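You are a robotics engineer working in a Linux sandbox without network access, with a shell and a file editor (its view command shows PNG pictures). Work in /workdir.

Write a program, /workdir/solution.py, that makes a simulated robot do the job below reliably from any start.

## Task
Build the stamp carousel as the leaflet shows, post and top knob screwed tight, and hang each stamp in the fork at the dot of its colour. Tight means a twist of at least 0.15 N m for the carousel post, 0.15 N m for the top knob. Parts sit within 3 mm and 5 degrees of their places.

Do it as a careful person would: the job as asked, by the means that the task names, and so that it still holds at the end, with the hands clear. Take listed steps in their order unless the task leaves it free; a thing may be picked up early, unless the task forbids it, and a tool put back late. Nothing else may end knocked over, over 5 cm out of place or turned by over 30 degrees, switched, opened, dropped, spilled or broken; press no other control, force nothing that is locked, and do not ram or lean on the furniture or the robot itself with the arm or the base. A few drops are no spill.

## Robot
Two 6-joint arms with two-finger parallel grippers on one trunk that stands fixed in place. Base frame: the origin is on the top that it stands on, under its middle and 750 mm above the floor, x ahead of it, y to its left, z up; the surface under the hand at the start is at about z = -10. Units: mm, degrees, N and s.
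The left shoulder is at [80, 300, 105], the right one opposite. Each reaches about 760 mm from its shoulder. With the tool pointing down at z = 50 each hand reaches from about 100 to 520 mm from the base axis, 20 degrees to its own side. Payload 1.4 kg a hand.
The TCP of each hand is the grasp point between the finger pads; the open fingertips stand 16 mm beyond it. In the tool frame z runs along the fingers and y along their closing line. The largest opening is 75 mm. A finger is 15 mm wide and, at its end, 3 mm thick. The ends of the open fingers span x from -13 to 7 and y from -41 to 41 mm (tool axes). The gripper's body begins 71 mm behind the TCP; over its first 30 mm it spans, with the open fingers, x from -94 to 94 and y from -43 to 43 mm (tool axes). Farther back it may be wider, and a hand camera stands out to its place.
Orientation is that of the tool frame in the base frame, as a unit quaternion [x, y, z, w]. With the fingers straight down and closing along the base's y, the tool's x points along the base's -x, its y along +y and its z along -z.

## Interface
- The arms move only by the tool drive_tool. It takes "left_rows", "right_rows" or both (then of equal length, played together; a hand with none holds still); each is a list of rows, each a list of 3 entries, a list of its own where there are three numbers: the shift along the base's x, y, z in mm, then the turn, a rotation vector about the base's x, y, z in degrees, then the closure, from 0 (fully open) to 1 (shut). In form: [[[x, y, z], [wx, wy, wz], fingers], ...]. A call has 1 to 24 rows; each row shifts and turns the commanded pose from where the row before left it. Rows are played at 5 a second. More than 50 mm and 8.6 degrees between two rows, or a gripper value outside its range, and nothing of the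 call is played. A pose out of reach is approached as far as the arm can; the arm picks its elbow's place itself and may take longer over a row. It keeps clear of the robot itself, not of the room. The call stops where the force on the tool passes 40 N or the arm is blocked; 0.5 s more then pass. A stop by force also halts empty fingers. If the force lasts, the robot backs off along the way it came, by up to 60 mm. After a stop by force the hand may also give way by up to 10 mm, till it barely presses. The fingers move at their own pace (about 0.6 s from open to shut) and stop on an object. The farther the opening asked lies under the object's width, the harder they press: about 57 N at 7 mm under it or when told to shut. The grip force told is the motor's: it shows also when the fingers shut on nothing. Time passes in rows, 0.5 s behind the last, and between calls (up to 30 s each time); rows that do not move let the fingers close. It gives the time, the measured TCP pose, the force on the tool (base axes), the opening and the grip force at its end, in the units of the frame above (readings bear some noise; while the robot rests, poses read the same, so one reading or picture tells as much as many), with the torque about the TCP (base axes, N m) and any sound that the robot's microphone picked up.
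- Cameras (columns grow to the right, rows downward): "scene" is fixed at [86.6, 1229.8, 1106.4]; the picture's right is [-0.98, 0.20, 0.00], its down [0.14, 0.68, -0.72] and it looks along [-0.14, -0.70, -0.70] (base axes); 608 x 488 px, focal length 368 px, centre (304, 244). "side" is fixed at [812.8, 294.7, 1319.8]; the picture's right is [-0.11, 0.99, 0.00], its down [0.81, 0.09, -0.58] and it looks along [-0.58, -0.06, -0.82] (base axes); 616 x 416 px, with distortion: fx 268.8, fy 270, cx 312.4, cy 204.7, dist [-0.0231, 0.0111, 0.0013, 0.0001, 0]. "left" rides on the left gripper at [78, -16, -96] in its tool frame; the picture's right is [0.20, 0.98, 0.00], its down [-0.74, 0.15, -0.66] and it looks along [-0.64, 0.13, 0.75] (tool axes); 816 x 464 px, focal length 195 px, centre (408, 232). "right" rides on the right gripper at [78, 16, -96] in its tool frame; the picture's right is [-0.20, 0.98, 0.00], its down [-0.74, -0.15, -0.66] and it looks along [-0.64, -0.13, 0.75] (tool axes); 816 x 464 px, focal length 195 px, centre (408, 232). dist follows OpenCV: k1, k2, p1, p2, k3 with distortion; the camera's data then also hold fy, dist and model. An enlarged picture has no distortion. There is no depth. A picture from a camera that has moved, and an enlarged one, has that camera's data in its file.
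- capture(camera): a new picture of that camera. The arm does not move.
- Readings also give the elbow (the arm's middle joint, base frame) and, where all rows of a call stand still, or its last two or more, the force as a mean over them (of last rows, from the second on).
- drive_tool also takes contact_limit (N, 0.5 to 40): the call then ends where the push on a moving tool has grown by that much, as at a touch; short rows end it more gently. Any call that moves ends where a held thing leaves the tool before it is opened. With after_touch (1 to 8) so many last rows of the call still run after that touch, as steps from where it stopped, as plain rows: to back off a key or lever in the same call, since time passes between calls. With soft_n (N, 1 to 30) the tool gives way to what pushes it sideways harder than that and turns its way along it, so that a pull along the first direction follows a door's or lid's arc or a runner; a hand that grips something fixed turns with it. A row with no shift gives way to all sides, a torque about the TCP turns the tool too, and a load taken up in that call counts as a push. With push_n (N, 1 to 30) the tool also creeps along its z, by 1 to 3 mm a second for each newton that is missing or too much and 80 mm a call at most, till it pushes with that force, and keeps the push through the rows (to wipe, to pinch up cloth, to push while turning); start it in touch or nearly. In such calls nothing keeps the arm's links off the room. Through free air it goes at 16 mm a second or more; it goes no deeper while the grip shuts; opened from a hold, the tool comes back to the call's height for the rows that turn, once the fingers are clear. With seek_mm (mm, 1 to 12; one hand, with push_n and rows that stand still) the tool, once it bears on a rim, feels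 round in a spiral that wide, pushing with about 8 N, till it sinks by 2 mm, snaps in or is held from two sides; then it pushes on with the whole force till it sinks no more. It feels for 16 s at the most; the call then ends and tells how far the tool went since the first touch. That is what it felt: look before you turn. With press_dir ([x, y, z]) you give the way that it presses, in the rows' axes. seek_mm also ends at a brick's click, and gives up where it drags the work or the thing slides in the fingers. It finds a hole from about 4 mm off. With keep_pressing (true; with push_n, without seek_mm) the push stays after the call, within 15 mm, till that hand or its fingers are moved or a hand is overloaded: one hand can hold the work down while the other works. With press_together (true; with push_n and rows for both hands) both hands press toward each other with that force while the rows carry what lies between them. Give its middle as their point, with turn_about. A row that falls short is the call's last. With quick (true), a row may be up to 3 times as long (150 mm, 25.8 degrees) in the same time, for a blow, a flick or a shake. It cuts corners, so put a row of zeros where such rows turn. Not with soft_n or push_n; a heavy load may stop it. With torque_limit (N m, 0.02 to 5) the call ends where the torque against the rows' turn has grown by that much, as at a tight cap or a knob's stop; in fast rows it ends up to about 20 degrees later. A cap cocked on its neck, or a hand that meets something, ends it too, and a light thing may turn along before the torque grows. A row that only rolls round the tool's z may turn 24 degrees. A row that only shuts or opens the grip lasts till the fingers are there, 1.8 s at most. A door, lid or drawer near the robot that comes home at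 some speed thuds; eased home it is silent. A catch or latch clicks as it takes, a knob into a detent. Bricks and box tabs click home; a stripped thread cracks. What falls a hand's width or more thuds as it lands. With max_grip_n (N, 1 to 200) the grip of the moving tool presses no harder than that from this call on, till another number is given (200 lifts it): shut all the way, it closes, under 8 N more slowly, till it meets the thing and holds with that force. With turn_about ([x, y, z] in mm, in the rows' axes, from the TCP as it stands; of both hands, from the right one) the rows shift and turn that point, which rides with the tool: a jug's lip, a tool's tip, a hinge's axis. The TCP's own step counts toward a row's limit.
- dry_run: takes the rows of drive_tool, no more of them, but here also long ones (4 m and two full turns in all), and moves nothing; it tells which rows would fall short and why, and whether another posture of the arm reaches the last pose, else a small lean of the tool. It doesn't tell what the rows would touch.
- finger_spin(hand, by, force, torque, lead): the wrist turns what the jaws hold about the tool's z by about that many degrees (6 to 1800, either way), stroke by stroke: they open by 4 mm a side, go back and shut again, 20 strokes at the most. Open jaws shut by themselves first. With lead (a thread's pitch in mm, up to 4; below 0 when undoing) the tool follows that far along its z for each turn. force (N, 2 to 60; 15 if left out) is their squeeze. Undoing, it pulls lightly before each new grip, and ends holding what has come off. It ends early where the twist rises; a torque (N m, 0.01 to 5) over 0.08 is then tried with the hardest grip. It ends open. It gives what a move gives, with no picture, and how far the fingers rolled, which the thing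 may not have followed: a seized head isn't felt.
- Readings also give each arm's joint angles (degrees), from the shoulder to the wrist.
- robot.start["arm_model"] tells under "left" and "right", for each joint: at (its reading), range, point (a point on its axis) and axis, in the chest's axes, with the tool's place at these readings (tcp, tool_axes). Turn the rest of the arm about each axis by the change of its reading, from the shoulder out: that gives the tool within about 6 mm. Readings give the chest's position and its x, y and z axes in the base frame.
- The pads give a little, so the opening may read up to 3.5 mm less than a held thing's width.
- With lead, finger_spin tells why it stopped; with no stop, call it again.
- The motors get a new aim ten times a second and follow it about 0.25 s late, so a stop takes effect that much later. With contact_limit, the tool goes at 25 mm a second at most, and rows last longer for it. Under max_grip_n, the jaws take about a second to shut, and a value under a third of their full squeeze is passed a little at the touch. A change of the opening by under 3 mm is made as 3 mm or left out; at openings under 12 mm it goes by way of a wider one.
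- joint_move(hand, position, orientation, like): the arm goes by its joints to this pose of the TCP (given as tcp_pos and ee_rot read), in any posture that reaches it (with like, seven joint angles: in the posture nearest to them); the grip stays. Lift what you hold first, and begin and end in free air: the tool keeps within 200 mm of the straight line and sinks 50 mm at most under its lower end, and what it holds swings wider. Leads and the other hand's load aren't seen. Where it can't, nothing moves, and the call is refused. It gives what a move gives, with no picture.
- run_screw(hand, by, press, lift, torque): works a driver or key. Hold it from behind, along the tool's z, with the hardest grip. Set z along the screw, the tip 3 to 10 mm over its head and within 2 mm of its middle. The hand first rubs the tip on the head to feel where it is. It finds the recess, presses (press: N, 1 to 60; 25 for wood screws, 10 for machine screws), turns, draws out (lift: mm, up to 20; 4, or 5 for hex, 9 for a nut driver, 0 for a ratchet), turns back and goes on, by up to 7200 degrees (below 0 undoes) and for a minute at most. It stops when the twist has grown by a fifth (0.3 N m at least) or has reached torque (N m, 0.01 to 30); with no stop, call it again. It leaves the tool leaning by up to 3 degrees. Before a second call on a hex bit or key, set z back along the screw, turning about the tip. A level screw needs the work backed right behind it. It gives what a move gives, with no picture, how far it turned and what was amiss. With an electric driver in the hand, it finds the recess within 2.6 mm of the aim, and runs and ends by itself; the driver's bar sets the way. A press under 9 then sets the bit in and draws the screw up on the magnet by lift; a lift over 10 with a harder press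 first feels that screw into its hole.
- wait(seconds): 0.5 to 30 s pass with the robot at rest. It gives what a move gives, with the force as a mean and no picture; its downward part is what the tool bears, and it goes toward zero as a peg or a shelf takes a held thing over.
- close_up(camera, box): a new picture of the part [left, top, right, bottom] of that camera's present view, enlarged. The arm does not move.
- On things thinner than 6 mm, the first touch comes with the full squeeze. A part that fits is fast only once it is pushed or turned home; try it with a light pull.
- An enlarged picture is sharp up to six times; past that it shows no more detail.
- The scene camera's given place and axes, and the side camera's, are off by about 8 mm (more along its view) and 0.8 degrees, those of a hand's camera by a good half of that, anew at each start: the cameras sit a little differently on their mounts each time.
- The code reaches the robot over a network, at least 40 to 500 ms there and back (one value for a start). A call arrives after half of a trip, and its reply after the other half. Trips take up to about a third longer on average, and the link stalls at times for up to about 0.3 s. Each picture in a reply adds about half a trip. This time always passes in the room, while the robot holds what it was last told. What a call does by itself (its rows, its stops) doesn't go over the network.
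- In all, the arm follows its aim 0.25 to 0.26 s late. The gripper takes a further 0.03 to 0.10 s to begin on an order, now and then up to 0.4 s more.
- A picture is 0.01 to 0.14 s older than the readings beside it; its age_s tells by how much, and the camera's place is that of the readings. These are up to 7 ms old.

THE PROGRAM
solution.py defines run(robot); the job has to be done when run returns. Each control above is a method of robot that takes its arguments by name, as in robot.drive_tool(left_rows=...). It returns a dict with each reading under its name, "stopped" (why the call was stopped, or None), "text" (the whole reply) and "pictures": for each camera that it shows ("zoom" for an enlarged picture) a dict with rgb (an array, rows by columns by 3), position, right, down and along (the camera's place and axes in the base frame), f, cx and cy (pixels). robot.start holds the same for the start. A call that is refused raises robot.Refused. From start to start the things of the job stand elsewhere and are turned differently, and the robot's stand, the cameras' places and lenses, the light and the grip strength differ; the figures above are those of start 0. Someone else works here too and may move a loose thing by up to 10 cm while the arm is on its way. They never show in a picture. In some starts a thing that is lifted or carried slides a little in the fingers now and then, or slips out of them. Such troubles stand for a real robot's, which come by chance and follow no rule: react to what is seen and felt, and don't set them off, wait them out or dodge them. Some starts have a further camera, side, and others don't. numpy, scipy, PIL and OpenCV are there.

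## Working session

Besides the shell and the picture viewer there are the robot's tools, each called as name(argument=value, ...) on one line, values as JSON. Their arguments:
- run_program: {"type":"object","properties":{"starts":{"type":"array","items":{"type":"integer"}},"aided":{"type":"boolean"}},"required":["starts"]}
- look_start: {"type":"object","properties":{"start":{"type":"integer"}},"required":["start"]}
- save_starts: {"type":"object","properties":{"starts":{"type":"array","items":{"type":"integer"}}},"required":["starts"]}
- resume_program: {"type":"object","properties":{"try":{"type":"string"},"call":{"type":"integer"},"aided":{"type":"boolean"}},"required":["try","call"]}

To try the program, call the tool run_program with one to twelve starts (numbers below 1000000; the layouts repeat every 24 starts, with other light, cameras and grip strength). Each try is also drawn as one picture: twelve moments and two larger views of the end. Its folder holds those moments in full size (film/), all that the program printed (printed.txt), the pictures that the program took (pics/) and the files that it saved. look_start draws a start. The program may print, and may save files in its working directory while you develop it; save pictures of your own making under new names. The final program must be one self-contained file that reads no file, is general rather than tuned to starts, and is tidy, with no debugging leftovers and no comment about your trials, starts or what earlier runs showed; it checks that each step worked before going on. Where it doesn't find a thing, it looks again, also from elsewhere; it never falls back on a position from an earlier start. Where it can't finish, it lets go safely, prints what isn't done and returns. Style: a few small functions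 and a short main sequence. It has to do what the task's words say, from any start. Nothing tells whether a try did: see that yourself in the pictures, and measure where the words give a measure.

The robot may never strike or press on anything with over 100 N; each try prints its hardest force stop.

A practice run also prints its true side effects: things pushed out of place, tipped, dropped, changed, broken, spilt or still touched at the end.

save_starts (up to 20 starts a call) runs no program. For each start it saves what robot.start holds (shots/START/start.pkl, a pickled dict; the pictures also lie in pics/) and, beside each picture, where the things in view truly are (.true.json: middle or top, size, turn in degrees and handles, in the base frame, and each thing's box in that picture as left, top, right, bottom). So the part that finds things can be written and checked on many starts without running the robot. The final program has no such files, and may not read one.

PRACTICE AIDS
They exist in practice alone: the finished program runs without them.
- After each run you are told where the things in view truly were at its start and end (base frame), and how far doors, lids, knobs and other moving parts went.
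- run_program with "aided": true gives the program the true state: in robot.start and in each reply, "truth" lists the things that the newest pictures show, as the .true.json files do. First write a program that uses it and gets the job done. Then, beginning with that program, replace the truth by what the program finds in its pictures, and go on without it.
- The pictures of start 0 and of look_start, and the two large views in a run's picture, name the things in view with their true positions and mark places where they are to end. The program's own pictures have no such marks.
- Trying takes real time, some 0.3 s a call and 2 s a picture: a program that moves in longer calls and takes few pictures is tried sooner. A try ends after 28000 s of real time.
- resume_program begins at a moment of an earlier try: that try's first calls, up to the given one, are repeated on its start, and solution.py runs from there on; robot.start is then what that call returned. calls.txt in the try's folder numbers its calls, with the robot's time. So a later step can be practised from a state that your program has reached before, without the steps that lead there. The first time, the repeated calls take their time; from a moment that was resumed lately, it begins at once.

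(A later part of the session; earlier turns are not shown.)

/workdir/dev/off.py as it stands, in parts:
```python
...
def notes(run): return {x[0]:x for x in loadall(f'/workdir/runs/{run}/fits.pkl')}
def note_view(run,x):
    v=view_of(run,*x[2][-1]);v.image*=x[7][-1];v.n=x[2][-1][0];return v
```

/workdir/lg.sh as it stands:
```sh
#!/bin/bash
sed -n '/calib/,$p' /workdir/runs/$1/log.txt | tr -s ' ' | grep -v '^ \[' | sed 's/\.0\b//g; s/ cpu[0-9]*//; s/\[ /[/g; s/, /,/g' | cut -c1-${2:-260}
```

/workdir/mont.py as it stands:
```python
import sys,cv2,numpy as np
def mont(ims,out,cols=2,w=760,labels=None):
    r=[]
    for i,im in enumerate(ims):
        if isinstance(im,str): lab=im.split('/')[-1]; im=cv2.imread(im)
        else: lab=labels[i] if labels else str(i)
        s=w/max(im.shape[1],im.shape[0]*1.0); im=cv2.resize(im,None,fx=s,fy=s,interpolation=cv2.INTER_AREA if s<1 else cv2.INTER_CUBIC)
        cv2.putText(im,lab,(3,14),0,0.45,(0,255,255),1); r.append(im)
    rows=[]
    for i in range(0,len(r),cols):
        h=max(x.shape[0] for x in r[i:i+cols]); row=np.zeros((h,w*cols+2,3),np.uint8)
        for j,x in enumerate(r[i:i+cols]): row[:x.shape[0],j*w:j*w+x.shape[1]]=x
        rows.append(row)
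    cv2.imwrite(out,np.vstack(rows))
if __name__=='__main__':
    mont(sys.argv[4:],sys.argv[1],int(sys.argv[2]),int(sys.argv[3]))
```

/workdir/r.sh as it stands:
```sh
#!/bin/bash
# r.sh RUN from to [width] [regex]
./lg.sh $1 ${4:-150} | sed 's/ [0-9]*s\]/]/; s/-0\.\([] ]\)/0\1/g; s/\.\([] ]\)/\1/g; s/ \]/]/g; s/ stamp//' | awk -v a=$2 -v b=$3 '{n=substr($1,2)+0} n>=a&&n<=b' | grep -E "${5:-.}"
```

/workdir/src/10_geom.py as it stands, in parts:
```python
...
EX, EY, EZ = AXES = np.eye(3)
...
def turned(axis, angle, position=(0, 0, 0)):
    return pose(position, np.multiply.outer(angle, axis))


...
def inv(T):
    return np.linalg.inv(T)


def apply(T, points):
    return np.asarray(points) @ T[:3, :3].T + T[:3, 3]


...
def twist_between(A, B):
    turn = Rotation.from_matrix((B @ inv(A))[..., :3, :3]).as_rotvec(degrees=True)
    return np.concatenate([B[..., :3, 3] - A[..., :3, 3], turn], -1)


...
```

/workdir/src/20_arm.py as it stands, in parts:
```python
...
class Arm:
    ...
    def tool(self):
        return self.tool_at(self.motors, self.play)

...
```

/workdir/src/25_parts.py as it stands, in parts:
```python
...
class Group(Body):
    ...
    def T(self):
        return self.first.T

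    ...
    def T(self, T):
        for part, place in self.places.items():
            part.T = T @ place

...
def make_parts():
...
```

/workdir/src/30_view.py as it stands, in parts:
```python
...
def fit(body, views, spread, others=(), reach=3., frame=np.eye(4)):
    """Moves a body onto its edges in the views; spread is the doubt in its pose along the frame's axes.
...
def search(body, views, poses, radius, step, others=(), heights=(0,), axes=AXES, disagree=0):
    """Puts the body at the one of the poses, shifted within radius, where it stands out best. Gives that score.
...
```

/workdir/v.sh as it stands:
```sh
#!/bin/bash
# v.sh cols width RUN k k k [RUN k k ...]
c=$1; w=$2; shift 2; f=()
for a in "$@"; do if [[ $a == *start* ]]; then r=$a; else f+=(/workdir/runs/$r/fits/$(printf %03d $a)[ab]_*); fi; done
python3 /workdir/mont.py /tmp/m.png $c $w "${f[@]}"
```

View /workdir/runs/025_start0/film.png

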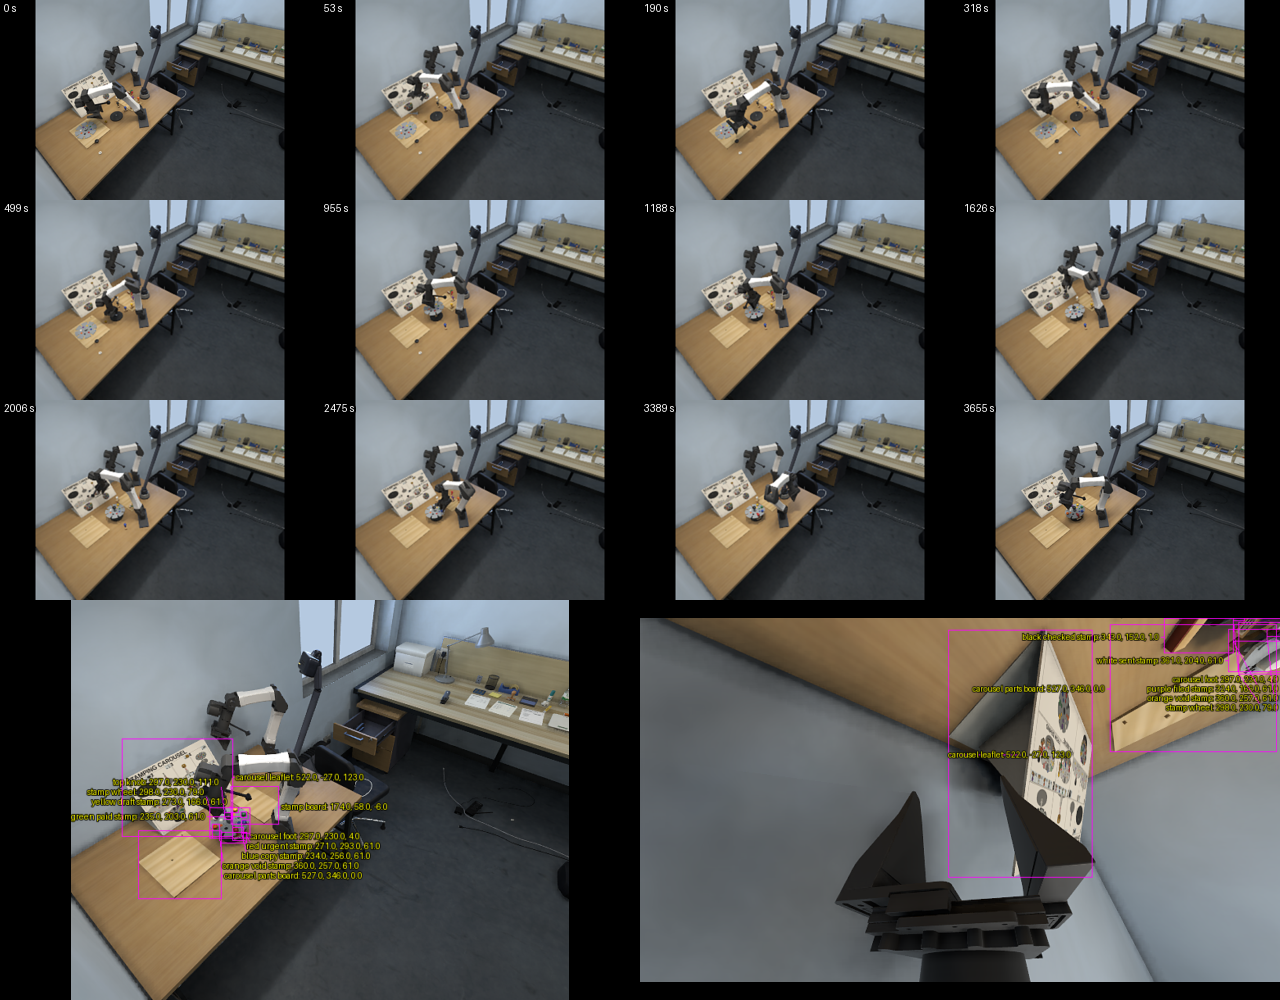

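```bash
cd /workdir; ./r.sh 025_start3 90 200 150 | grep -v -E 'examine|tried' | head -64; ./r.sh 025_start3 200 400 150 'TROUBLE' | head -2; ./r.sh 025_start13 631 775 150 'grasp|TROUBLE|refit white'
```

```text
[92] BEGIN install post
[92] grasp fetch left 40 345 cost 14
[94] #45 refit post 0.77 at [629.5 147 4.2] lean 0.8 moved [-1.7 -0.9 3.3 0.2 0.2 0] err [-3 -2 -4] y0 t0
[94] #46 refit post 0.74 at [629.4 147 4.4] lean 0.4 moved [-0.1 0 0.2 -0.3 0.3 0] err [-4 -2 -4] y0 t0
[96] rock settle [583.5 160.2 100.8] [0.7 0.1 -1.4 0 -0.3 0] [9 -2 3] 32.6
[98] rock settle [623.9 147.2 51.8] [1 -1.9 -0.6 -0.1 -0.1 -0.1] [9 -3 2] 32.6
[99] rock settle [622 149 54.7] [-0.9 -0.1 2.4 0 0 0] [0 0 0] 32.6
[100] rock settle [625.5 148.5 55.7] [2.6 -0.5 3.3 0 -0.4 0.2] [-3 1 0] 32.6
[103] #47 measure_load post 0.45 at [633 146 30.6] lean 3.4 moved [2 0 -6.7 -0.6 -3.5 -0.3] err [-4 -3 -6] y0 t1
[105] #48 measure_load post 0.34 at [423.4 150 47.2] lean 3.2 moved [3.9 -0.6 -1.9 -0.4 -2.5 -0.2] err [2 0 -9] y0 t3
[106] rock settle [409.6 153.4 101.1] [-1 1.2 -2 -0.1 0.2 0] [2 -1 -1] 15.2
[107] rock settle [411.9 151.5 102.9] [1.3 -0.6 -0.2 -0.1 -0.2 -0.1] [-1 0 -3] 15.2
[108] #49 refit_stack foot 0.77 at [412.8 151 -2.9] lean 0.4 moved [-4.6 0.3 -2.9 -0.1 -0.3 0] err [-5 0 -3] y-0 t0
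[109] #50 measure_load post 0.38 at [419.3 150.4 46.3] lean 2.4 moved [0.3 0.2 0.6 0.1 -2.1 -0.7] err [1 1 -8] y0 t6
[111] rock settle [407.9 150.6 88.2] [0.8 -1.8 0.5 -0.1 0 -0.1] [0 1 -2] 15.2
[112] #51 refit_stack foot 0.65 at [413.7 151 -2.8] lean 0.3 moved [1 0 0.1 -0.1 0.2 0] err [-4 0 -3] y-0 t0
[113] rock lower [408.9 151.2 83.9] [0.4 -1.3 2.6 -0.2 -0.2 0.1] [1 0 -1] 15.2
[114] rock lower [408.6 152.5 77.9] [0.2 0 1 -0.3 -0.6 0] [1 1 -2] 15.2
[115] rock lower [412.4 151.6 77.3] [4 -0.8 6.3 -0.4 -1.5 0.2] [-2 1 -1] 15.2
[116] rock lower [405.6 152.1 77.7] [-2.2 0.8 -1.5 0 0.2 0] [0 -1 -2] 15.2
[117] rock lower [405.6 151.9 77.4] [-2.2 0.6 6.1 -0.4 -0.1 0] [1 -1 2] 15.2
[118] rock lower [407.8 154.7 79.7] [0.1 1.1 0.3 0 0.1 0.1] [-2 0 -3] 15.2
[119] rock lower [412.1 152.6 77.3] [4.3 -1 5.9 -0.4 -1.3 0.1] [-2 0 -2] 15.2
[120] rock lower [409.7 153.3 78.6] [0 0.8 -0.7 -0.1 -0.1 0.2] [-2 2 -3] 15.2
[121] rock lower [413.8 151.5 76.8] [4.1 -0.9 5.5 -0.4 -1.2 0.1] [-4 2 -1] 15.2
[122] #52 measure_load post 0.49 at [414.4 150.6 21.9] lean 5.9 moved [-6 0.6 1.8 0.9 7.3 0.5] err [1 0 -8] y0 t7
[124] rock settle [407.3 152.6 86.7] [0 -0.1 1.3 -0.2 -0.2 -0.1] [-3 1 -3] 15.2
[125] #53 refit_stack foot 0.68 at [413 151.1 -3.2] lean 0.3 moved [-0.7 0.1 -0.4 0 0 0] err [-4 0 -3] y-0 t0
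[126] rock lower [405.7 152.6 78.7] [-0.8 -0.2 -1 0 0 0] [2 -1 -2] 15.2
[127] rock lower [408.8 152 76.2] [2.2 -0.8 4.5 -0.4 -0.8 0] [0 0 -1] 15.2
[128] rock lower [405.5 151 78.1] [-0.5 -0.6 -0.1 -0.1 -0.1 -0.1] [0 0 -1] 15.2
[129] rock lower [409.3 149.9 75.9] [3.4 -1.7 5.7 -0.4 -1.1 0.1] [2 -1 1] 15.2
[130] rock lower [406.1 153.9 79.5] [0.2 0 1.5 -0.2 -0.2 0.1] [0 0 -2] 15.2
[131] rock lower [408.8 153 75.7] [2.8 -0.9 5.7 -0.3 -1.2 0.2] [0 0 1] 15.2
[132] rock lower [407.5 153.1 77.3] [-0.4 0.4 -0.4 -0.1 0.1 0.1] [1 0 -2] 15.2
[133] rock lower [411.2 151.4 75.7] [3.3 -1.3 6 -0.4 -1.2 -0.1] [0 1 1] 15.2
[134] #54 measure_load post 0.36 at [421.2 148.8 21.1] lean 4.3 moved [2.7 -0.3 -0.3 -0.5 -2.8 -0.2] err [2 0 -7] y0 t1
[136] rock settle [405 154.1 85] [-1.6 1.1 -0.8 0.1 0.2 0.1] [-1 0 -1] 15.2
[137] rock settle [406.9 152.8 85.2] [0.3 -0.1 -0.5 0.2 0 0] [2 0 0] 15.2
[138] #55 refit_stack foot 0.66 at [413.1 150.6 -3.3] lean 0.4 moved [0.2 -0.5 -0.1 0 0 0] err [-4 0 -3] y-0 t0
[139] rock lower [408.5 152.5 79.5] [1.8 0.1 1.3 -0.1 -0.1 0.1] [0 0 -2] 15.2
[140] rock lower [409.8 151.2 76.2] [3 -1.2 3.7 -0.4 -0.8 0.2] [2 -1 0] 15.4
[141] rock lower [410.3 150.6 75.9] [3.6 -1.8 6.7 -0.3 -1.2 -0.1] [2 0 2] 15.4
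[142] rock lower [405 152 77.3] [-1.2 0.7 -0.6 0.1 0.2 -0.1] [0 0 -2] 15.4
[143] rock lower [410.8 149.1 75.8] [4.7 -2.2 5.9 -0.6 -1.5 0] [-2 0 -2] 15.4
[144] rock lower [407 154 77.9] [0.9 0.4 0.1 -0.1 -0.2 0] [-2 1 -3] 15.4
[145] rock lower [410.6 152 75.7] [4.4 -1.5 5.9 -0.4 -1.3 0.1] [0 -1 -1] 15.4
[146] rock lower [409.2 152.2 77] [1.1 -0.2 -0.7 -0.1 -0.1 -0.1] [2 0 -1] 15.4
[147] rock lower [412.7 151.3 75.4] [4.7 -1.1 5.7 -0.5 -1.4 0.2] [-1 0 -2] 15.4
[147] TROUBLE the post does not go down ['run','run','attempt','install','stack_on']
[147] BEGIN recover post
[154] #56 measure_load post 0.41 at [390.2 319.6 31.4] lean 1.6 moved [-1.6 -0.2 1.8 0.7 -0.6 -0.5] err [0 2 -6] y0 t4
[156] rock settle [387.2 320.5 61.3] [1.1 1.5 0.9 -0.2 -0.4 0.1] [1 0 -1] 15.4
[157] rock lower [386.7 318.8 55.4] [0.5 -0.2 1.1 0 -0.2 -0.1] [0 0 -1] 15.4
[158] rock lower [387 318.3 49.1] [0.8 -0.7 0.7 0 -0.2 0] [1 0 -1] 15.4
[161] #57 refit post 0.79 at [382.8 314.8 -1] lean 0.5 moved [-7.2 -5.2 -1 -0.4 0.3 0] err [-4 -1 -1] y0 t0
[161] #58 refit post 0.79 at [382.8 314.8 -0.9] lean 0.3 moved [0 0 0.1 -0.3 0.1 0] err [-4 -1 -1] y0 t0
[165] #59 refit wheel 0.94 at [643.5 284.1 6.6] lean 0.4 moved [-3.6 -2.8 2.6 -0.3 0.2 0.9] err [-3 -3 -2] y0 t0
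[165] #60 refit wheel 0.95 at [643.5 284.1 6.6] lean 0.3 moved [0 0 0 -0.2 0.2 0] err [-3 -3 -2] y0 t0
[169] #61 refit_stack foot 0.70 at [416.5 149.7 -2.4] lean 0.6 moved [-0.4 0.6 -2.4 -0.3 0.5 0] err [-1 -1 -2] y-0 t0
[197] find_parts 14 ['post']
[342] TROUBLE no grasp within reach ['run','attempt','install','stack_on','fetch','set_aside','cheapest']
[388] TROUBLE no grasp within reach ['run','attempt','install','stack_on','fetch','set_aside','cheapest']
[631] grasp set_aside left 90 90 cost 55
[633] #177 refit white 0.56 at [338 -17.6 7.4] lean 86.2 moved [-0.7 -0.2 -4 1.9 -1.6 -0.6] err [-4 0 -2] y-1 t88
[649] #180 refit white 0.58 at [313.5 -27.7 15.1] lean 85.1 moved [0.2 2.3 -3.4 -3 2.4 0.2] err [0 2 -1] y0 t88
[649] grasp set_aside left -40 270 cost 32
[652] #181 refit white 0.54 at [313.8 -28.2 17.9] lean 84.7 moved [0.3 -0.5 2.8 -0.1 0.4 0.1] err [0 1 2] y0 t88
[667] #184 refit white 0.65 at [298.3 -69.6 19.2] lean 86.7 moved [3.3 -1.5 1.5 -1.8 0 1.1] err [0 -2 2] y0 t88
[667] grasp set_aside left -40 270 cost 30
[669] #185 refit white 0.66 at [299 -70 20] lean 87.8 moved [0.7 -0.4 0.8 -0.9 -0.4 0.1] err [1 -2 2] y0 t88
[684] #188 refit white 0.76 at [299.7 -72.7 19] lean 87 moved [4.2 -4.7 1.1 -0.2 -0.2 0.9] err [0 -3 2] y0 t88
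[684] grasp set_aside left -40 270 cost 30
[686] #189 refit white 0.70 at [299.7 -73.3 19.6] lean 87 moved [0 -0.6 0.6 0 0 -0.2] err [0 -4 2] y-0 t88
[701] #192 refit white 0.70 at [300 -72 19.1] lean 87.1 moved [4 -4.2 1.2 0 -0.3 1.1] err [1 -4 2] y0 t88
[701] TROUBLE no way to bring the white to its place ['run','run','attempt','install','hang','fetch']
[741] grasp set_aside left -40 255 cost 36
[743] #196 refit white 0.70 at [299.8 -71.4 19.8] lean 87.8 moved [0.8 -3.1 -1.7 -0.7 -0.3 0.3] err [1 -3 2] y0 t88
[762] #199 refit white 0.79 at [225.3 139.3 -3.1] lean 0.3 moved [0.3 -0.7 -3.1 -0.3 0.2 -0.9] err [0 0 -3] y-0 t0
[762] #200 refit white 0.79 at [225.3 139.4 -3.1] lean 0.3 moved [0 0 0 -0.2 0.2 0] err [0 0 -3] y-0 t0
[762] grasp fetch left 16 285 cost 14
[764] #201 refit white 0.78 at [224.1 138.1 -1] lean 1.5 moved [-1.2 -1.2 2.1 -1.3 0 0.5] err [-1 0 -1] y0 t0
[764] #202 refit white 0.74 at [224.1 138.1 -1.2] lean 1.2 moved [0 -0.1 -0.3 -1.1 0.2 0] err [-1 0 -1] y0 t0
```

```bash
cd /workdir; ./v.sh 3 600 025_start3 45 47 48 50 52 54 56 025_start0 44 54
```

```text
(no output)
```

View /tmp/m.png

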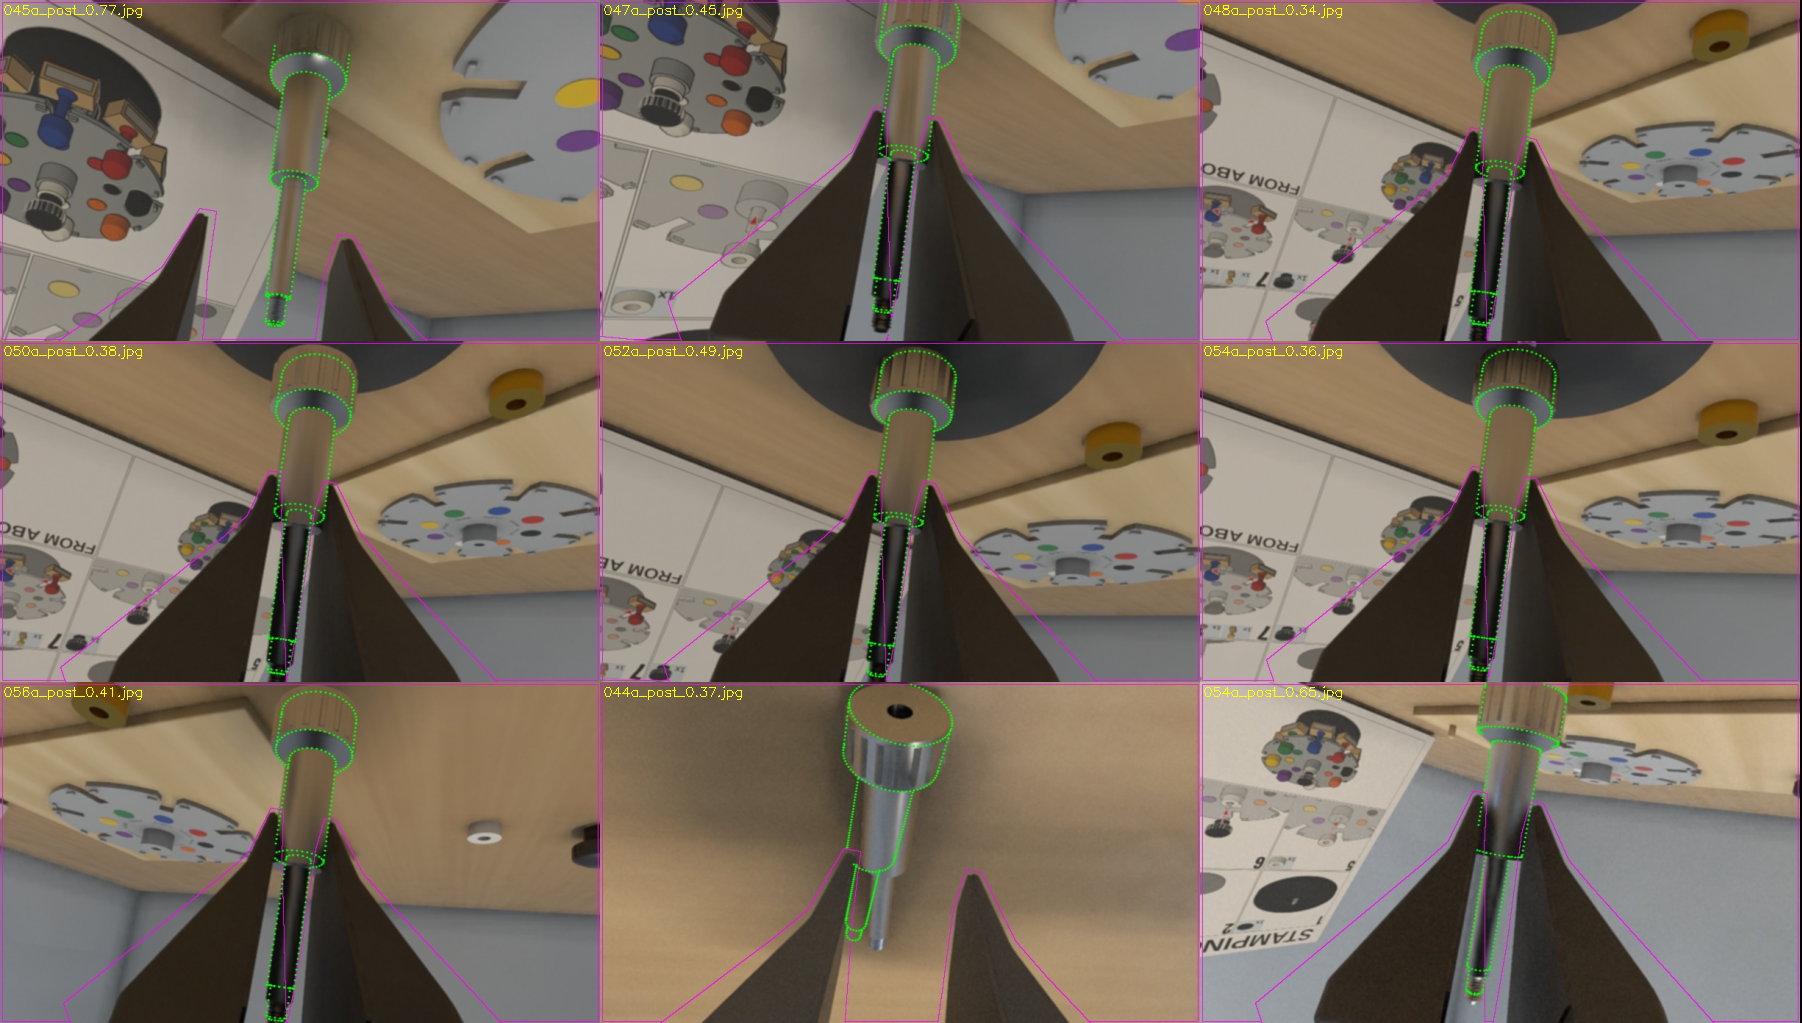

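```bash
cd /workdir/dev; cat > k4.py <<'E'
"""post in-hand score landscape"""
from off import *
import off
for run,k in (('025_start3',47),('025_start3',50),('025_start3',52),('025_start3',56),('025_start0',54),('025_start0',52)):
    N=notes(run);x=N[k];v=note_view(run,x);p=make_parts()['post'];p.T=x[1][0][1];F=(v.tool@turned(EX,90))
    out=[]
    for name,T0 in(('before',x[6]),):
      for tint in(1,0):
        p.rgb=(92,90,85) if tint else None
        sc=search(p,[v],[T0],10,1.3,axes=F[:3,:3].T);a=apply(inv(T0),p.T[:3,3]);sh=fit(p,[v],(2,2,.5,2,6,5),(),2.5,F)[0]
        out.append(f"tint{tint} sc {sc:.2f} sh {sh:.2f} pinch {apply(inv(v.tool)@p.T,38*EZ).round(1)} d {twist_between(x[1][0][1],p.T).round(1)}")
    print(run,k,f'{x[3]:.2f}',apply(inv(v.tool)@x[6],38*EZ).round(1),*out,sep='\n   ')
E
python3 k4.py
```

```text
025_start3
   47
   0.45
   [ 1.   0.  12.1]
   tint1 sc 0.52 sh 0.45 pinch [ 5.7  0.3 17. ] d [ 0.  0. -0.  0. -0. -0.]
   tint0 sc 0.44 sh 0.45 pinch [ 5.7  0.3 17. ] d [ 0.  0. -0.  0. -0. -0.]
025_start3
   50
   0.38
   [ 4.9  0.8 19.8]
   tint1 sc 0.42 sh 0.38 pinch [ 5.6  0.6 18.8] d [-0.  0.  0.  0.  0.  0.]
   tint0 sc 0.37 sh 0.38 pinch [ 5.6  0.6 18.8] d [-0.  0.  0.  0.  0.  0.]
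025_start3
   52
   0.49
   [ 5.5  0.7 18.7]
   tint1 sc 0.43 sh 0.32 pinch [ 5.   0.9 21. ] d [ 8.5 -0.9 -3.5 -0.9 -8.6 -0.8]
   tint0 sc 0.39 sh 0.32 pinch [ 5.   0.9 21. ] d [ 8.5 -0.9 -3.5 -0.9 -8.6 -0.8]
025_start3
   56
   0.41
   [ 5.2  0.3 17.6]
   tint1 sc 0.47 sh 0.42 pinch [ 5.8  0.2 14.8] d [ 0. -0. -0. -0. -0.  0.]
   tint0 sc 0.44 sh 0.42 pinch [ 5.8  0.2 14.8] d [ 0. -0. -0. -0. -0.  0.]
025_start0
   54
   0.65
   [-0.6  0.5 18.4]
   tint1 sc 0.68 sh 0.65 pinch [-1.8  0.5 21.4] d [-0. -0.  0.  0.  0. -0.]
   tint0 sc 0.50 sh 0.65 pinch [-1.8  0.5 21.4] d [-0. -0.  0.  0.  0. -0.]
025_start0
   52
   0.79
   [-0.7  0.1 18.2]
   tint1 sc 0.70 sh 0.79 pinch [-0.7  0.1 18.3] d [-0.  0.  0.  0.  0. -0.]
   tint0 sc 0.52 sh 0.79 pinch [-0.7  0.1 18.3] d [-0.  0.  0.  0.  0. -0.]
```

```bash
cd /workdir && wc -l src/*.py dev/*.py
```

```text
   119 src/10_geom.py
    56 src/15_kin.py
   156 src/20_arm.py
   198 src/25_parts.py
   194 src/30_view.py
   106 src/35_calib.py
   210 src/40_plan.py
    78 src/50_survey.py
   116 src/55_find.py
   175 src/60_skills.py
   133 src/70_build.py
   121 src/80_main.py
    50 dev/a1.py
     7 dev/a2.py
    41 dev/a3.py
    38 dev/a4.py
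   105 dev/aid.py
    59 dev/aid_old.py
    16 dev/b1.py
     5 dev/b2.py
    16 dev/b3.py
    41 dev/b4.py
    28 dev/b5.py
     8 dev/b6.py
    14 dev/c1.py
     6 dev/c2.py
    10 dev/c3.py
    14 dev/c4.py
     9 dev/c5.py
    12 dev/c6.py
     9 dev/c7.py
    21 dev/c8.py
    15 dev/cr.py
    17 dev/d1.py
    10 dev/d2.py
     8 dev/dr.py
     7 dev/dr2.py
    27 dev/e1.py
    22 dev/e2.py
    12 dev/e3.py
    25 dev/e4.py
    17 dev/e5.py
    19 dev/f1.py
    36 dev/f2.py
    16 dev/f3.py
     1 dev/full.py
    22 dev/g1.py
     7 dev/g1a.py
    17 dev/g2.py
    15 dev/g3.py
    15 dev/g4.py
    20 dev/h1.py
    12 dev/h2.py
    32 dev/h3.py
    15 dev/i1.py
    19 dev/i2.py
    21 dev/i3.py
    14 dev/i4.py
    25 dev/i5.py
    13 dev/j1.py
     8 dev/j2.py
    19 dev/j3.py
    24 dev/j4.py
     6 dev/k1.py
     4 dev/k2.py
    12 dev/k3.py
    12 dev/k4.py
    23 dev/kin0.py
    75 dev/lib0.py
   143 dev/off.py
    39 dev/rec.py
     9 dev/show.py
    49 dev/sim.py
     4 dev/surv.py
     8 dev/tq.py
     8 dev/truth.py
    37 dev/v0.py
  3130 total
```

```bash
cd /workdir && cat src/10_geom.py src/15_kin.py src/20_arm.py
```

```text
"""Builds the stamp carousel and hangs the stamps, guided by the hand cameras.

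Poses are 4x4 matrices in a frame like the base frame, but with the desk top at z = 0.
A part's own frame has its origin in the middle of its underside and z along its axis.
Lengths are in mm and angles in degrees.
"""
import copy
from contextlib import suppress
from functools import cached_property
from itertools import islice

import cv2
import numpy as np
from scipy import ndimage
from scipy.optimize import least_squares
from scipy.spatial.transform import Rotation

EX, EY, EZ = AXES = np.eye(3)


class Trouble(Exception):
    """A step did not work out."""


# ---------------------------------------------------------------- geometry

def norm(v):
    return np.sqrt(np.einsum("...i,...i", v, v))


def unit(v):
    return v / (norm(v)[..., None] + 1e-12)


def pose(position=(0, 0, 0), turn=(0, 0, 0)):
    """Poses from positions and rotation vectors."""
    position, turn = np.broadcast_arrays(position, turn)
    matrices = Rotation.from_rotvec(np.radians(turn).reshape(-1, 3)).as_matrix()
    T = np.zeros(turn.shape[:-1] + (4, 4))
    T[..., :3, :3], T[..., :3, 3], T[..., 3, 3] = matrices.reshape(turn.shape + (3,)), position, 1
    return T


def turned(axis, angle, position=(0, 0, 0)):
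    return pose(position, np.multiply.outer(angle, axis))


def lifted(T, height):
    return pose(np.multiply.outer(height, EZ)) @ T


def inv(T):
    return np.linalg.inv(T)


def apply(T, points):
    return np.asarray(points) @ T[:3, :3].T + T[:3, 3]


def nudged(T, twist):
    """T shifted by twist[:3] and turned about its own origin by twist[3:]."""
    out = pose(turn=twist[..., 3:]) @ T
    out[..., :3, 3] = T[..., :3, 3] + twist[..., :3]
    return out


def twist_between(A, B):
    turn = Rotation.from_matrix((B @ inv(A))[..., :3, :3]).as_rotvec(degrees=True)
    return np.concatenate([B[..., :3, 3] - A[..., :3, 3], turn], -1)


def aligned(T, axis=EZ):
    """T with its z turned onto an axis the short way."""
    cross = np.cross(T[:3, 2], axis)
    angle = np.degrees(np.arctan2(norm(cross), T[:3, 2] @ axis))
    return nudged(T, np.r_[0, 0, 0, angle * unit(cross + 1e-9 * T[:3, 0])])


def lean(T):
    return np.degrees(np.arccos(np.clip(T[..., 2, 2], -1, 1)))


def heading(angle):
    a = np.radians(angle)
    return np.stack([np.cos(a), np.sin(a), 0 * a], -1)


def bearing(v):
    return np.degrees(np.arctan2(v[..., 1], v[..., 0]))


def wrap(angle):
    return (angle + 180) % 360 - 180


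def grid(*axes):
    return np.stack(np.meshgrid(*axes, indexing="ij"), -1).reshape(-1, len(axes)).astype(float)


def segments(corners, step):
    """Points along a polyline, with its direction at each."""
    corners = np.asarray(corners, float)
    points, along = [], []
    for a, b in zip(corners, corners[1:]):
        n = max(1, int(norm(b - a) / step))
        points.append(a + np.outer((np.arange(n) + .5) / n, b - a))
        along.append(np.tile(unit(b - a), (n, 1)))
    return np.vstack(points), np.vstack(along)


def circle(centre, radius, step):
    angles = np.linspace(0, 360, max(12, int(6.3 * radius / step)), endpoint=False)
    return centre + radius * heading(angles), heading(angles + 90)


def joined(edges):
    return tuple(np.vstack(column) for column in zip(*edges))


# ---------------------------------------------------------------- kinematics

JOINTS = [((0, 0, 0), EZ), ((20, 0, 0), EY), ((0, 0, 264), EY),
          ((245, 0, 60), EY), ((74, 0, 0), EZ), ((0, 0, 0), EX)]
FLANGE = pose((166.3, 0, -44), (0, 90, 0))
LOWEST = np.array([-140, -80, -58, -85, -85, -116])
HIGHEST = np.array([140, 110, 82, 86, 85, 116])
MASSES = [(0, (0, 0, 0)), (1.3, (0, 0, 132)), (1, (122, 0, 30)),
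          (.45, (74, 0, 0)), (.9, (56, 0, 0)), (.2, (86, 0, -44))]


def links(q):
    """The poses of the six links and of the tool, from the shoulder's mount."""
    T, frames = np.eye(4), []
    for angle, (offset, axis) in zip(np.moveaxis(q, -1, 0), JOINTS):
        T = T @ turned(axis, angle, offset)
        frames.append(T)
    return frames + [T @ FLANGE]


def joints(T):
    """The angles that give a tool pose; the elbow comes out straight where it is too far."""
    W = T @ inv(FLANGE)
    wrist = W[..., :3, 3]
    swing = bearing(wrist)
    R = turned(EZ, -swing) @ W
    pitch = np.arctan2(-R[..., 2, 0], R[..., 0, 0])
    yaw = np.arcsin(np.clip(R[..., 1, 0], -1, 1))
    roll = np.arctan2(-R[..., 1, 2], R[..., 1, 1])
    out = norm(wrist[..., :2]) - 20 - 74 * np.cos(pitch)
    up = wrist[..., 2] + 74 * np.sin(pitch)
    upper, fore = 264, np.hypot(245, 60)
    bend = np.arccos(np.clip((out ** 2 + up ** 2 - upper ** 2 - fore ** 2) / (2 * upper * fore), -1, 1))
    shoulder = np.arctan2(out, up) - np.arctan2(fore * np.sin(bend), upper + fore * np.cos(bend))
    elbow = bend - np.arctan2(245, 60)
    angles = np.radians(swing), shoulder, elbow, pitch - shoulder - elbow, yaw, roll
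    return np.degrees(np.stack(angles, -1))


def slack(q):
    return np.minimum(q - LOWEST, HIGHEST - q).min(-1)


def torques(frames, point, force, carried_by=6):
    """The joints' torques (N m) under a force at a point."""
    moments = [(np.cross(point - T[..., :3, 3], force) * (T[..., :3, :3] @ axis)).sum(-1)
               for T, (_, axis) in zip(frames, JOINTS)]
    return np.stack(moments, -1) / 1000 * (np.arange(6) < carried_by)


def weight(q):
    frames = links(q)
    return sum(torques(frames, frames[i][..., :3, :] @ (*centre, 1), -9.81 * mass * EZ, i + 1)
               for i, (mass, centre) in enumerate(MASSES) if mass)


# ---------------------------------------------------------------- arms

# An arm's calibration, by rows: joint offsets, sag per N m, play, mount twist, camera twist.
USUAL = np.array([[0, 0, 0, -1, 0, 0], [0, .04, .06, .22, .85, 0], [.15, 0, 0, .1, .15, .3],
                  [0, 0, 5, 0, -.8, 0], [0, 0, 0, 0, 0, 0]])
SPREAD = np.array([[.7, .7, .7, 2.5, 2.5, 2.5], [0, .04, .08, .3, .5, 0], [.07, .03, .03, .07, .1, .2],
                   [3, 3, 6, .5, .5, .1], [4, 4, 4, .5, .5, .5]])
CAMERAS = {"left": pose((77.9, -16.6, -96.8), (-34.32, -27.94, 74.72)),
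           "right": pose((78.7, 17.3, -96.9), (-29.5, -36.24, 96.83))}
STIFFNESS = np.radians([80, 80, 80, 10, 10, 10])
ROCKING = np.outer(np.r_[np.repeat(1.9 * (-.9) ** np.arange(11), 2), 0, 0], (-1, -1, 1, -1, 1, -1))
WIDE_OPEN = 75


class Arm:
    """Moves an arm by its true joint angles, q, making up for its errors and its friction."""

    def __init__(self, robot, name):
        self.robot, self.name = robot, name
        self.nominal_mount = pose((60, 300 if name == "left" else -300, 105))
        self.calibration, self.play, self.load = USUAL.copy(), np.zeros(6), None
        self.bias, self.balance = np.zeros(6), np.ones(3)
        self.motors = self.aim = self.reading(robot.start)
        self.gap = self.opening = robot.start[name + "_finger_gap"]
        self.command, self.ready, self.twist = None, False, 0
        self.berth, self.haven, self.shunned = self.q, self.tool, []

    @property
    def mount(self):
        return nudged(self.nominal_mount, self.calibration[3])

    @property
    def camera(self):
        return nudged(CAMERAS[self.name], self.calibration[4])

    @property
    def q(self):
        return self.motors + self.error(self.motors, self.play)

    @property
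    def tool(self):
        return self.tool_at(self.motors, self.play)

    def error(self, motors, play):
        offset, sag, backlash = self.calibration[:3]
        return offset + sag * weight(motors) - backlash * play

    def tool_at(self, motors, play):
        return self.mount @ links(motors + self.error(motors, play))[-1]

    def solve(self, T):
        return joints(inv(self.mount) @ T)

    def slack(self, q):
        return slack(q - self.calibration[0])

    def lead(self, q, sense):
        """How far each motor's aim must lead for the joint to move up (sense 1) or down (-1)."""
        frames = links(q)
        load = torques(frames, frames[-1][..., :3, 3], -(self.load.newtons if self.load else 0) * EZ)
        band = [.4, .31, .34, .6, .7, .75] + abs(weight(q) + load) * [0, .115, .125, .65, .72, 0]
        return sense * band + self.bias - (.03 * weight(q) + load) / STIFFNESS

    def reading(self, reply):
        turn = Rotation.from_quat(reply[self.name + "_ee_rot"]).as_rotvec(degrees=True)
        return joints(inv(self.nominal_mount) @ pose(reply[self.name + "_tcp_pos"], turn))

    def take(self, reply):
        motors = self.reading(reply)
        self.play = np.clip(self.play + 4 * np.sign(self.aim - motors) * abs(motors - self.motors), -1, 1)
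        self.motors, self.gap = motors, reply[self.name + "_finger_gap"]
        self.twist = reply[self.name + "_wrist_torque"][2]
        if self.load:
            self.load.T = self.tool @ self.load.in_hand

    def reset_aim(self):
        """Makes the commanded pose known again by setting it to where the arm is."""
        self.aim = np.clip(self.motors, LOWEST - 1, HIGHEST + 1)
        T = self.command = self.nominal_mount @ links(self.aim)[-1]
        like = self.robot.wait(seconds=.5)[self.name + "_joint angles"]
        with suppress(self.robot.Refused):
            self.take(self.robot.joint_move(hand=self.name, position=T[:3, 3].tolist(), like=like,
                                            orientation=Rotation.from_matrix(T[:3, :3]).as_quat().tolist()))

    def row(self, aim):
        """The row that leads to an aim, rounded as the robot rounds it so that no error adds up."""
        step = twist_between(self.command, self.nominal_mount @ links(aim)[-1])
        shift, turn = step[:3].round(1), step[3:].round(2)
        self.aim, self.command = aim, nudged(self.command, np.r_[shift, turn])
        return [shift.tolist(), turn.tolist(), float(np.clip(1 - self.opening / WIDE_OPEN, 0, 1))]

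    def drive(self, aims, **options):
        """Plays motor aims, one to a row."""
        if self.command is None:
            self.reset_aim()
        for first in range(0, len(aims), 24):
            rows = [self.row(aim) for aim in aims[first:first + 24]]
            reply = self.robot.drive_tool(**{self.name + "_rows": rows}, **options)
            self.take(reply)
            if reply["stopped"] or "out of reach" in reply["text"]:
                self.aim, self.command = self.motors, None
                raise Trouble(reply["stopped"] or "out of reach")

    def paced(self, aims, pace):
        """Evenly spaced aims along a chain of them, then a short rest."""
        aims = resampled(np.vstack([self.aim, aims]), 8 * len(aims))
        T = links(aims)[-1]
        steps = twist_between(T[:-1], T[1:])
        way = np.r_[0, np.cumsum(np.maximum(norm(steps[:, :3]) / 45, norm(steps[:, 3:]) / 8) + 1e-6)]
        return np.vstack([resampled(aims, int(way[-1] / pace) + 1, way)[1:]] + 4 * [aims[-1]])

    def aims(self, q, sense):
        if self.slack(q).min() < -6:
            raise Trouble("out of reach")
        return np.clip(q - self.error(q, sense) + self.lead(q, sense), LOWEST - 1.8, HIGHEST + 1.8)

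    def follow(self, path, pace=1., **options):
        sense = np.zeros((len(path) + 1, 6))
        for i, step in enumerate(np.diff(np.vstack([self.q, path]), axis=0)):
            sense[i + 1] = np.clip(sense[i] + step / .15, -1, 1)
        self.drive(self.paced(self.aims(path, sense[1:]), pace), **options)

    def through(self, poses, pace=.25, **options):
        self.follow(self.solve(poses), pace, **options)

    def line(self, goal, pace=.25):
        self.through(nudged(self.tool, np.outer(np.linspace(0, 1, 13)[1:], twist_between(self.tool, goal))), pace)

    def rock(self, goal):
        """Eases the tool onto a nearby pose with small fading swings, which cancel the friction."""
        self.drive(self.aims(self.solve(goal), ROCKING), quick=True)
        self.play = np.zeros(6)

    def settle(self, goal, tolerance=1.5):
        """Brings the tool to a pose in free air."""
        if norm(twist_between(self.tool, goal)) > 6:
            self.line(goal)
        for _ in range(3):
            self.rock(goal)
            self.bias += .45 * (self.aim - self.motors - self.lead(self.q, 0)).clip(-1, 1)
            if norm(twist_between(self.tool, goal)) < tolerance:
                break

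    def grip(self, opening, force=200):
        self.opening = opening
        self.drive(3 * [self.aim], max_grip_n=force)

    def pinches(self, part):
        return -4 < self.gap - part.width < 2


def resampled(path, steps, way=None):
    way = np.arange(len(path)) if way is None else way
    return np.stack([np.interp(np.linspace(0, way[-1], steps + 1), way, column) for column in path.T], -1)
```

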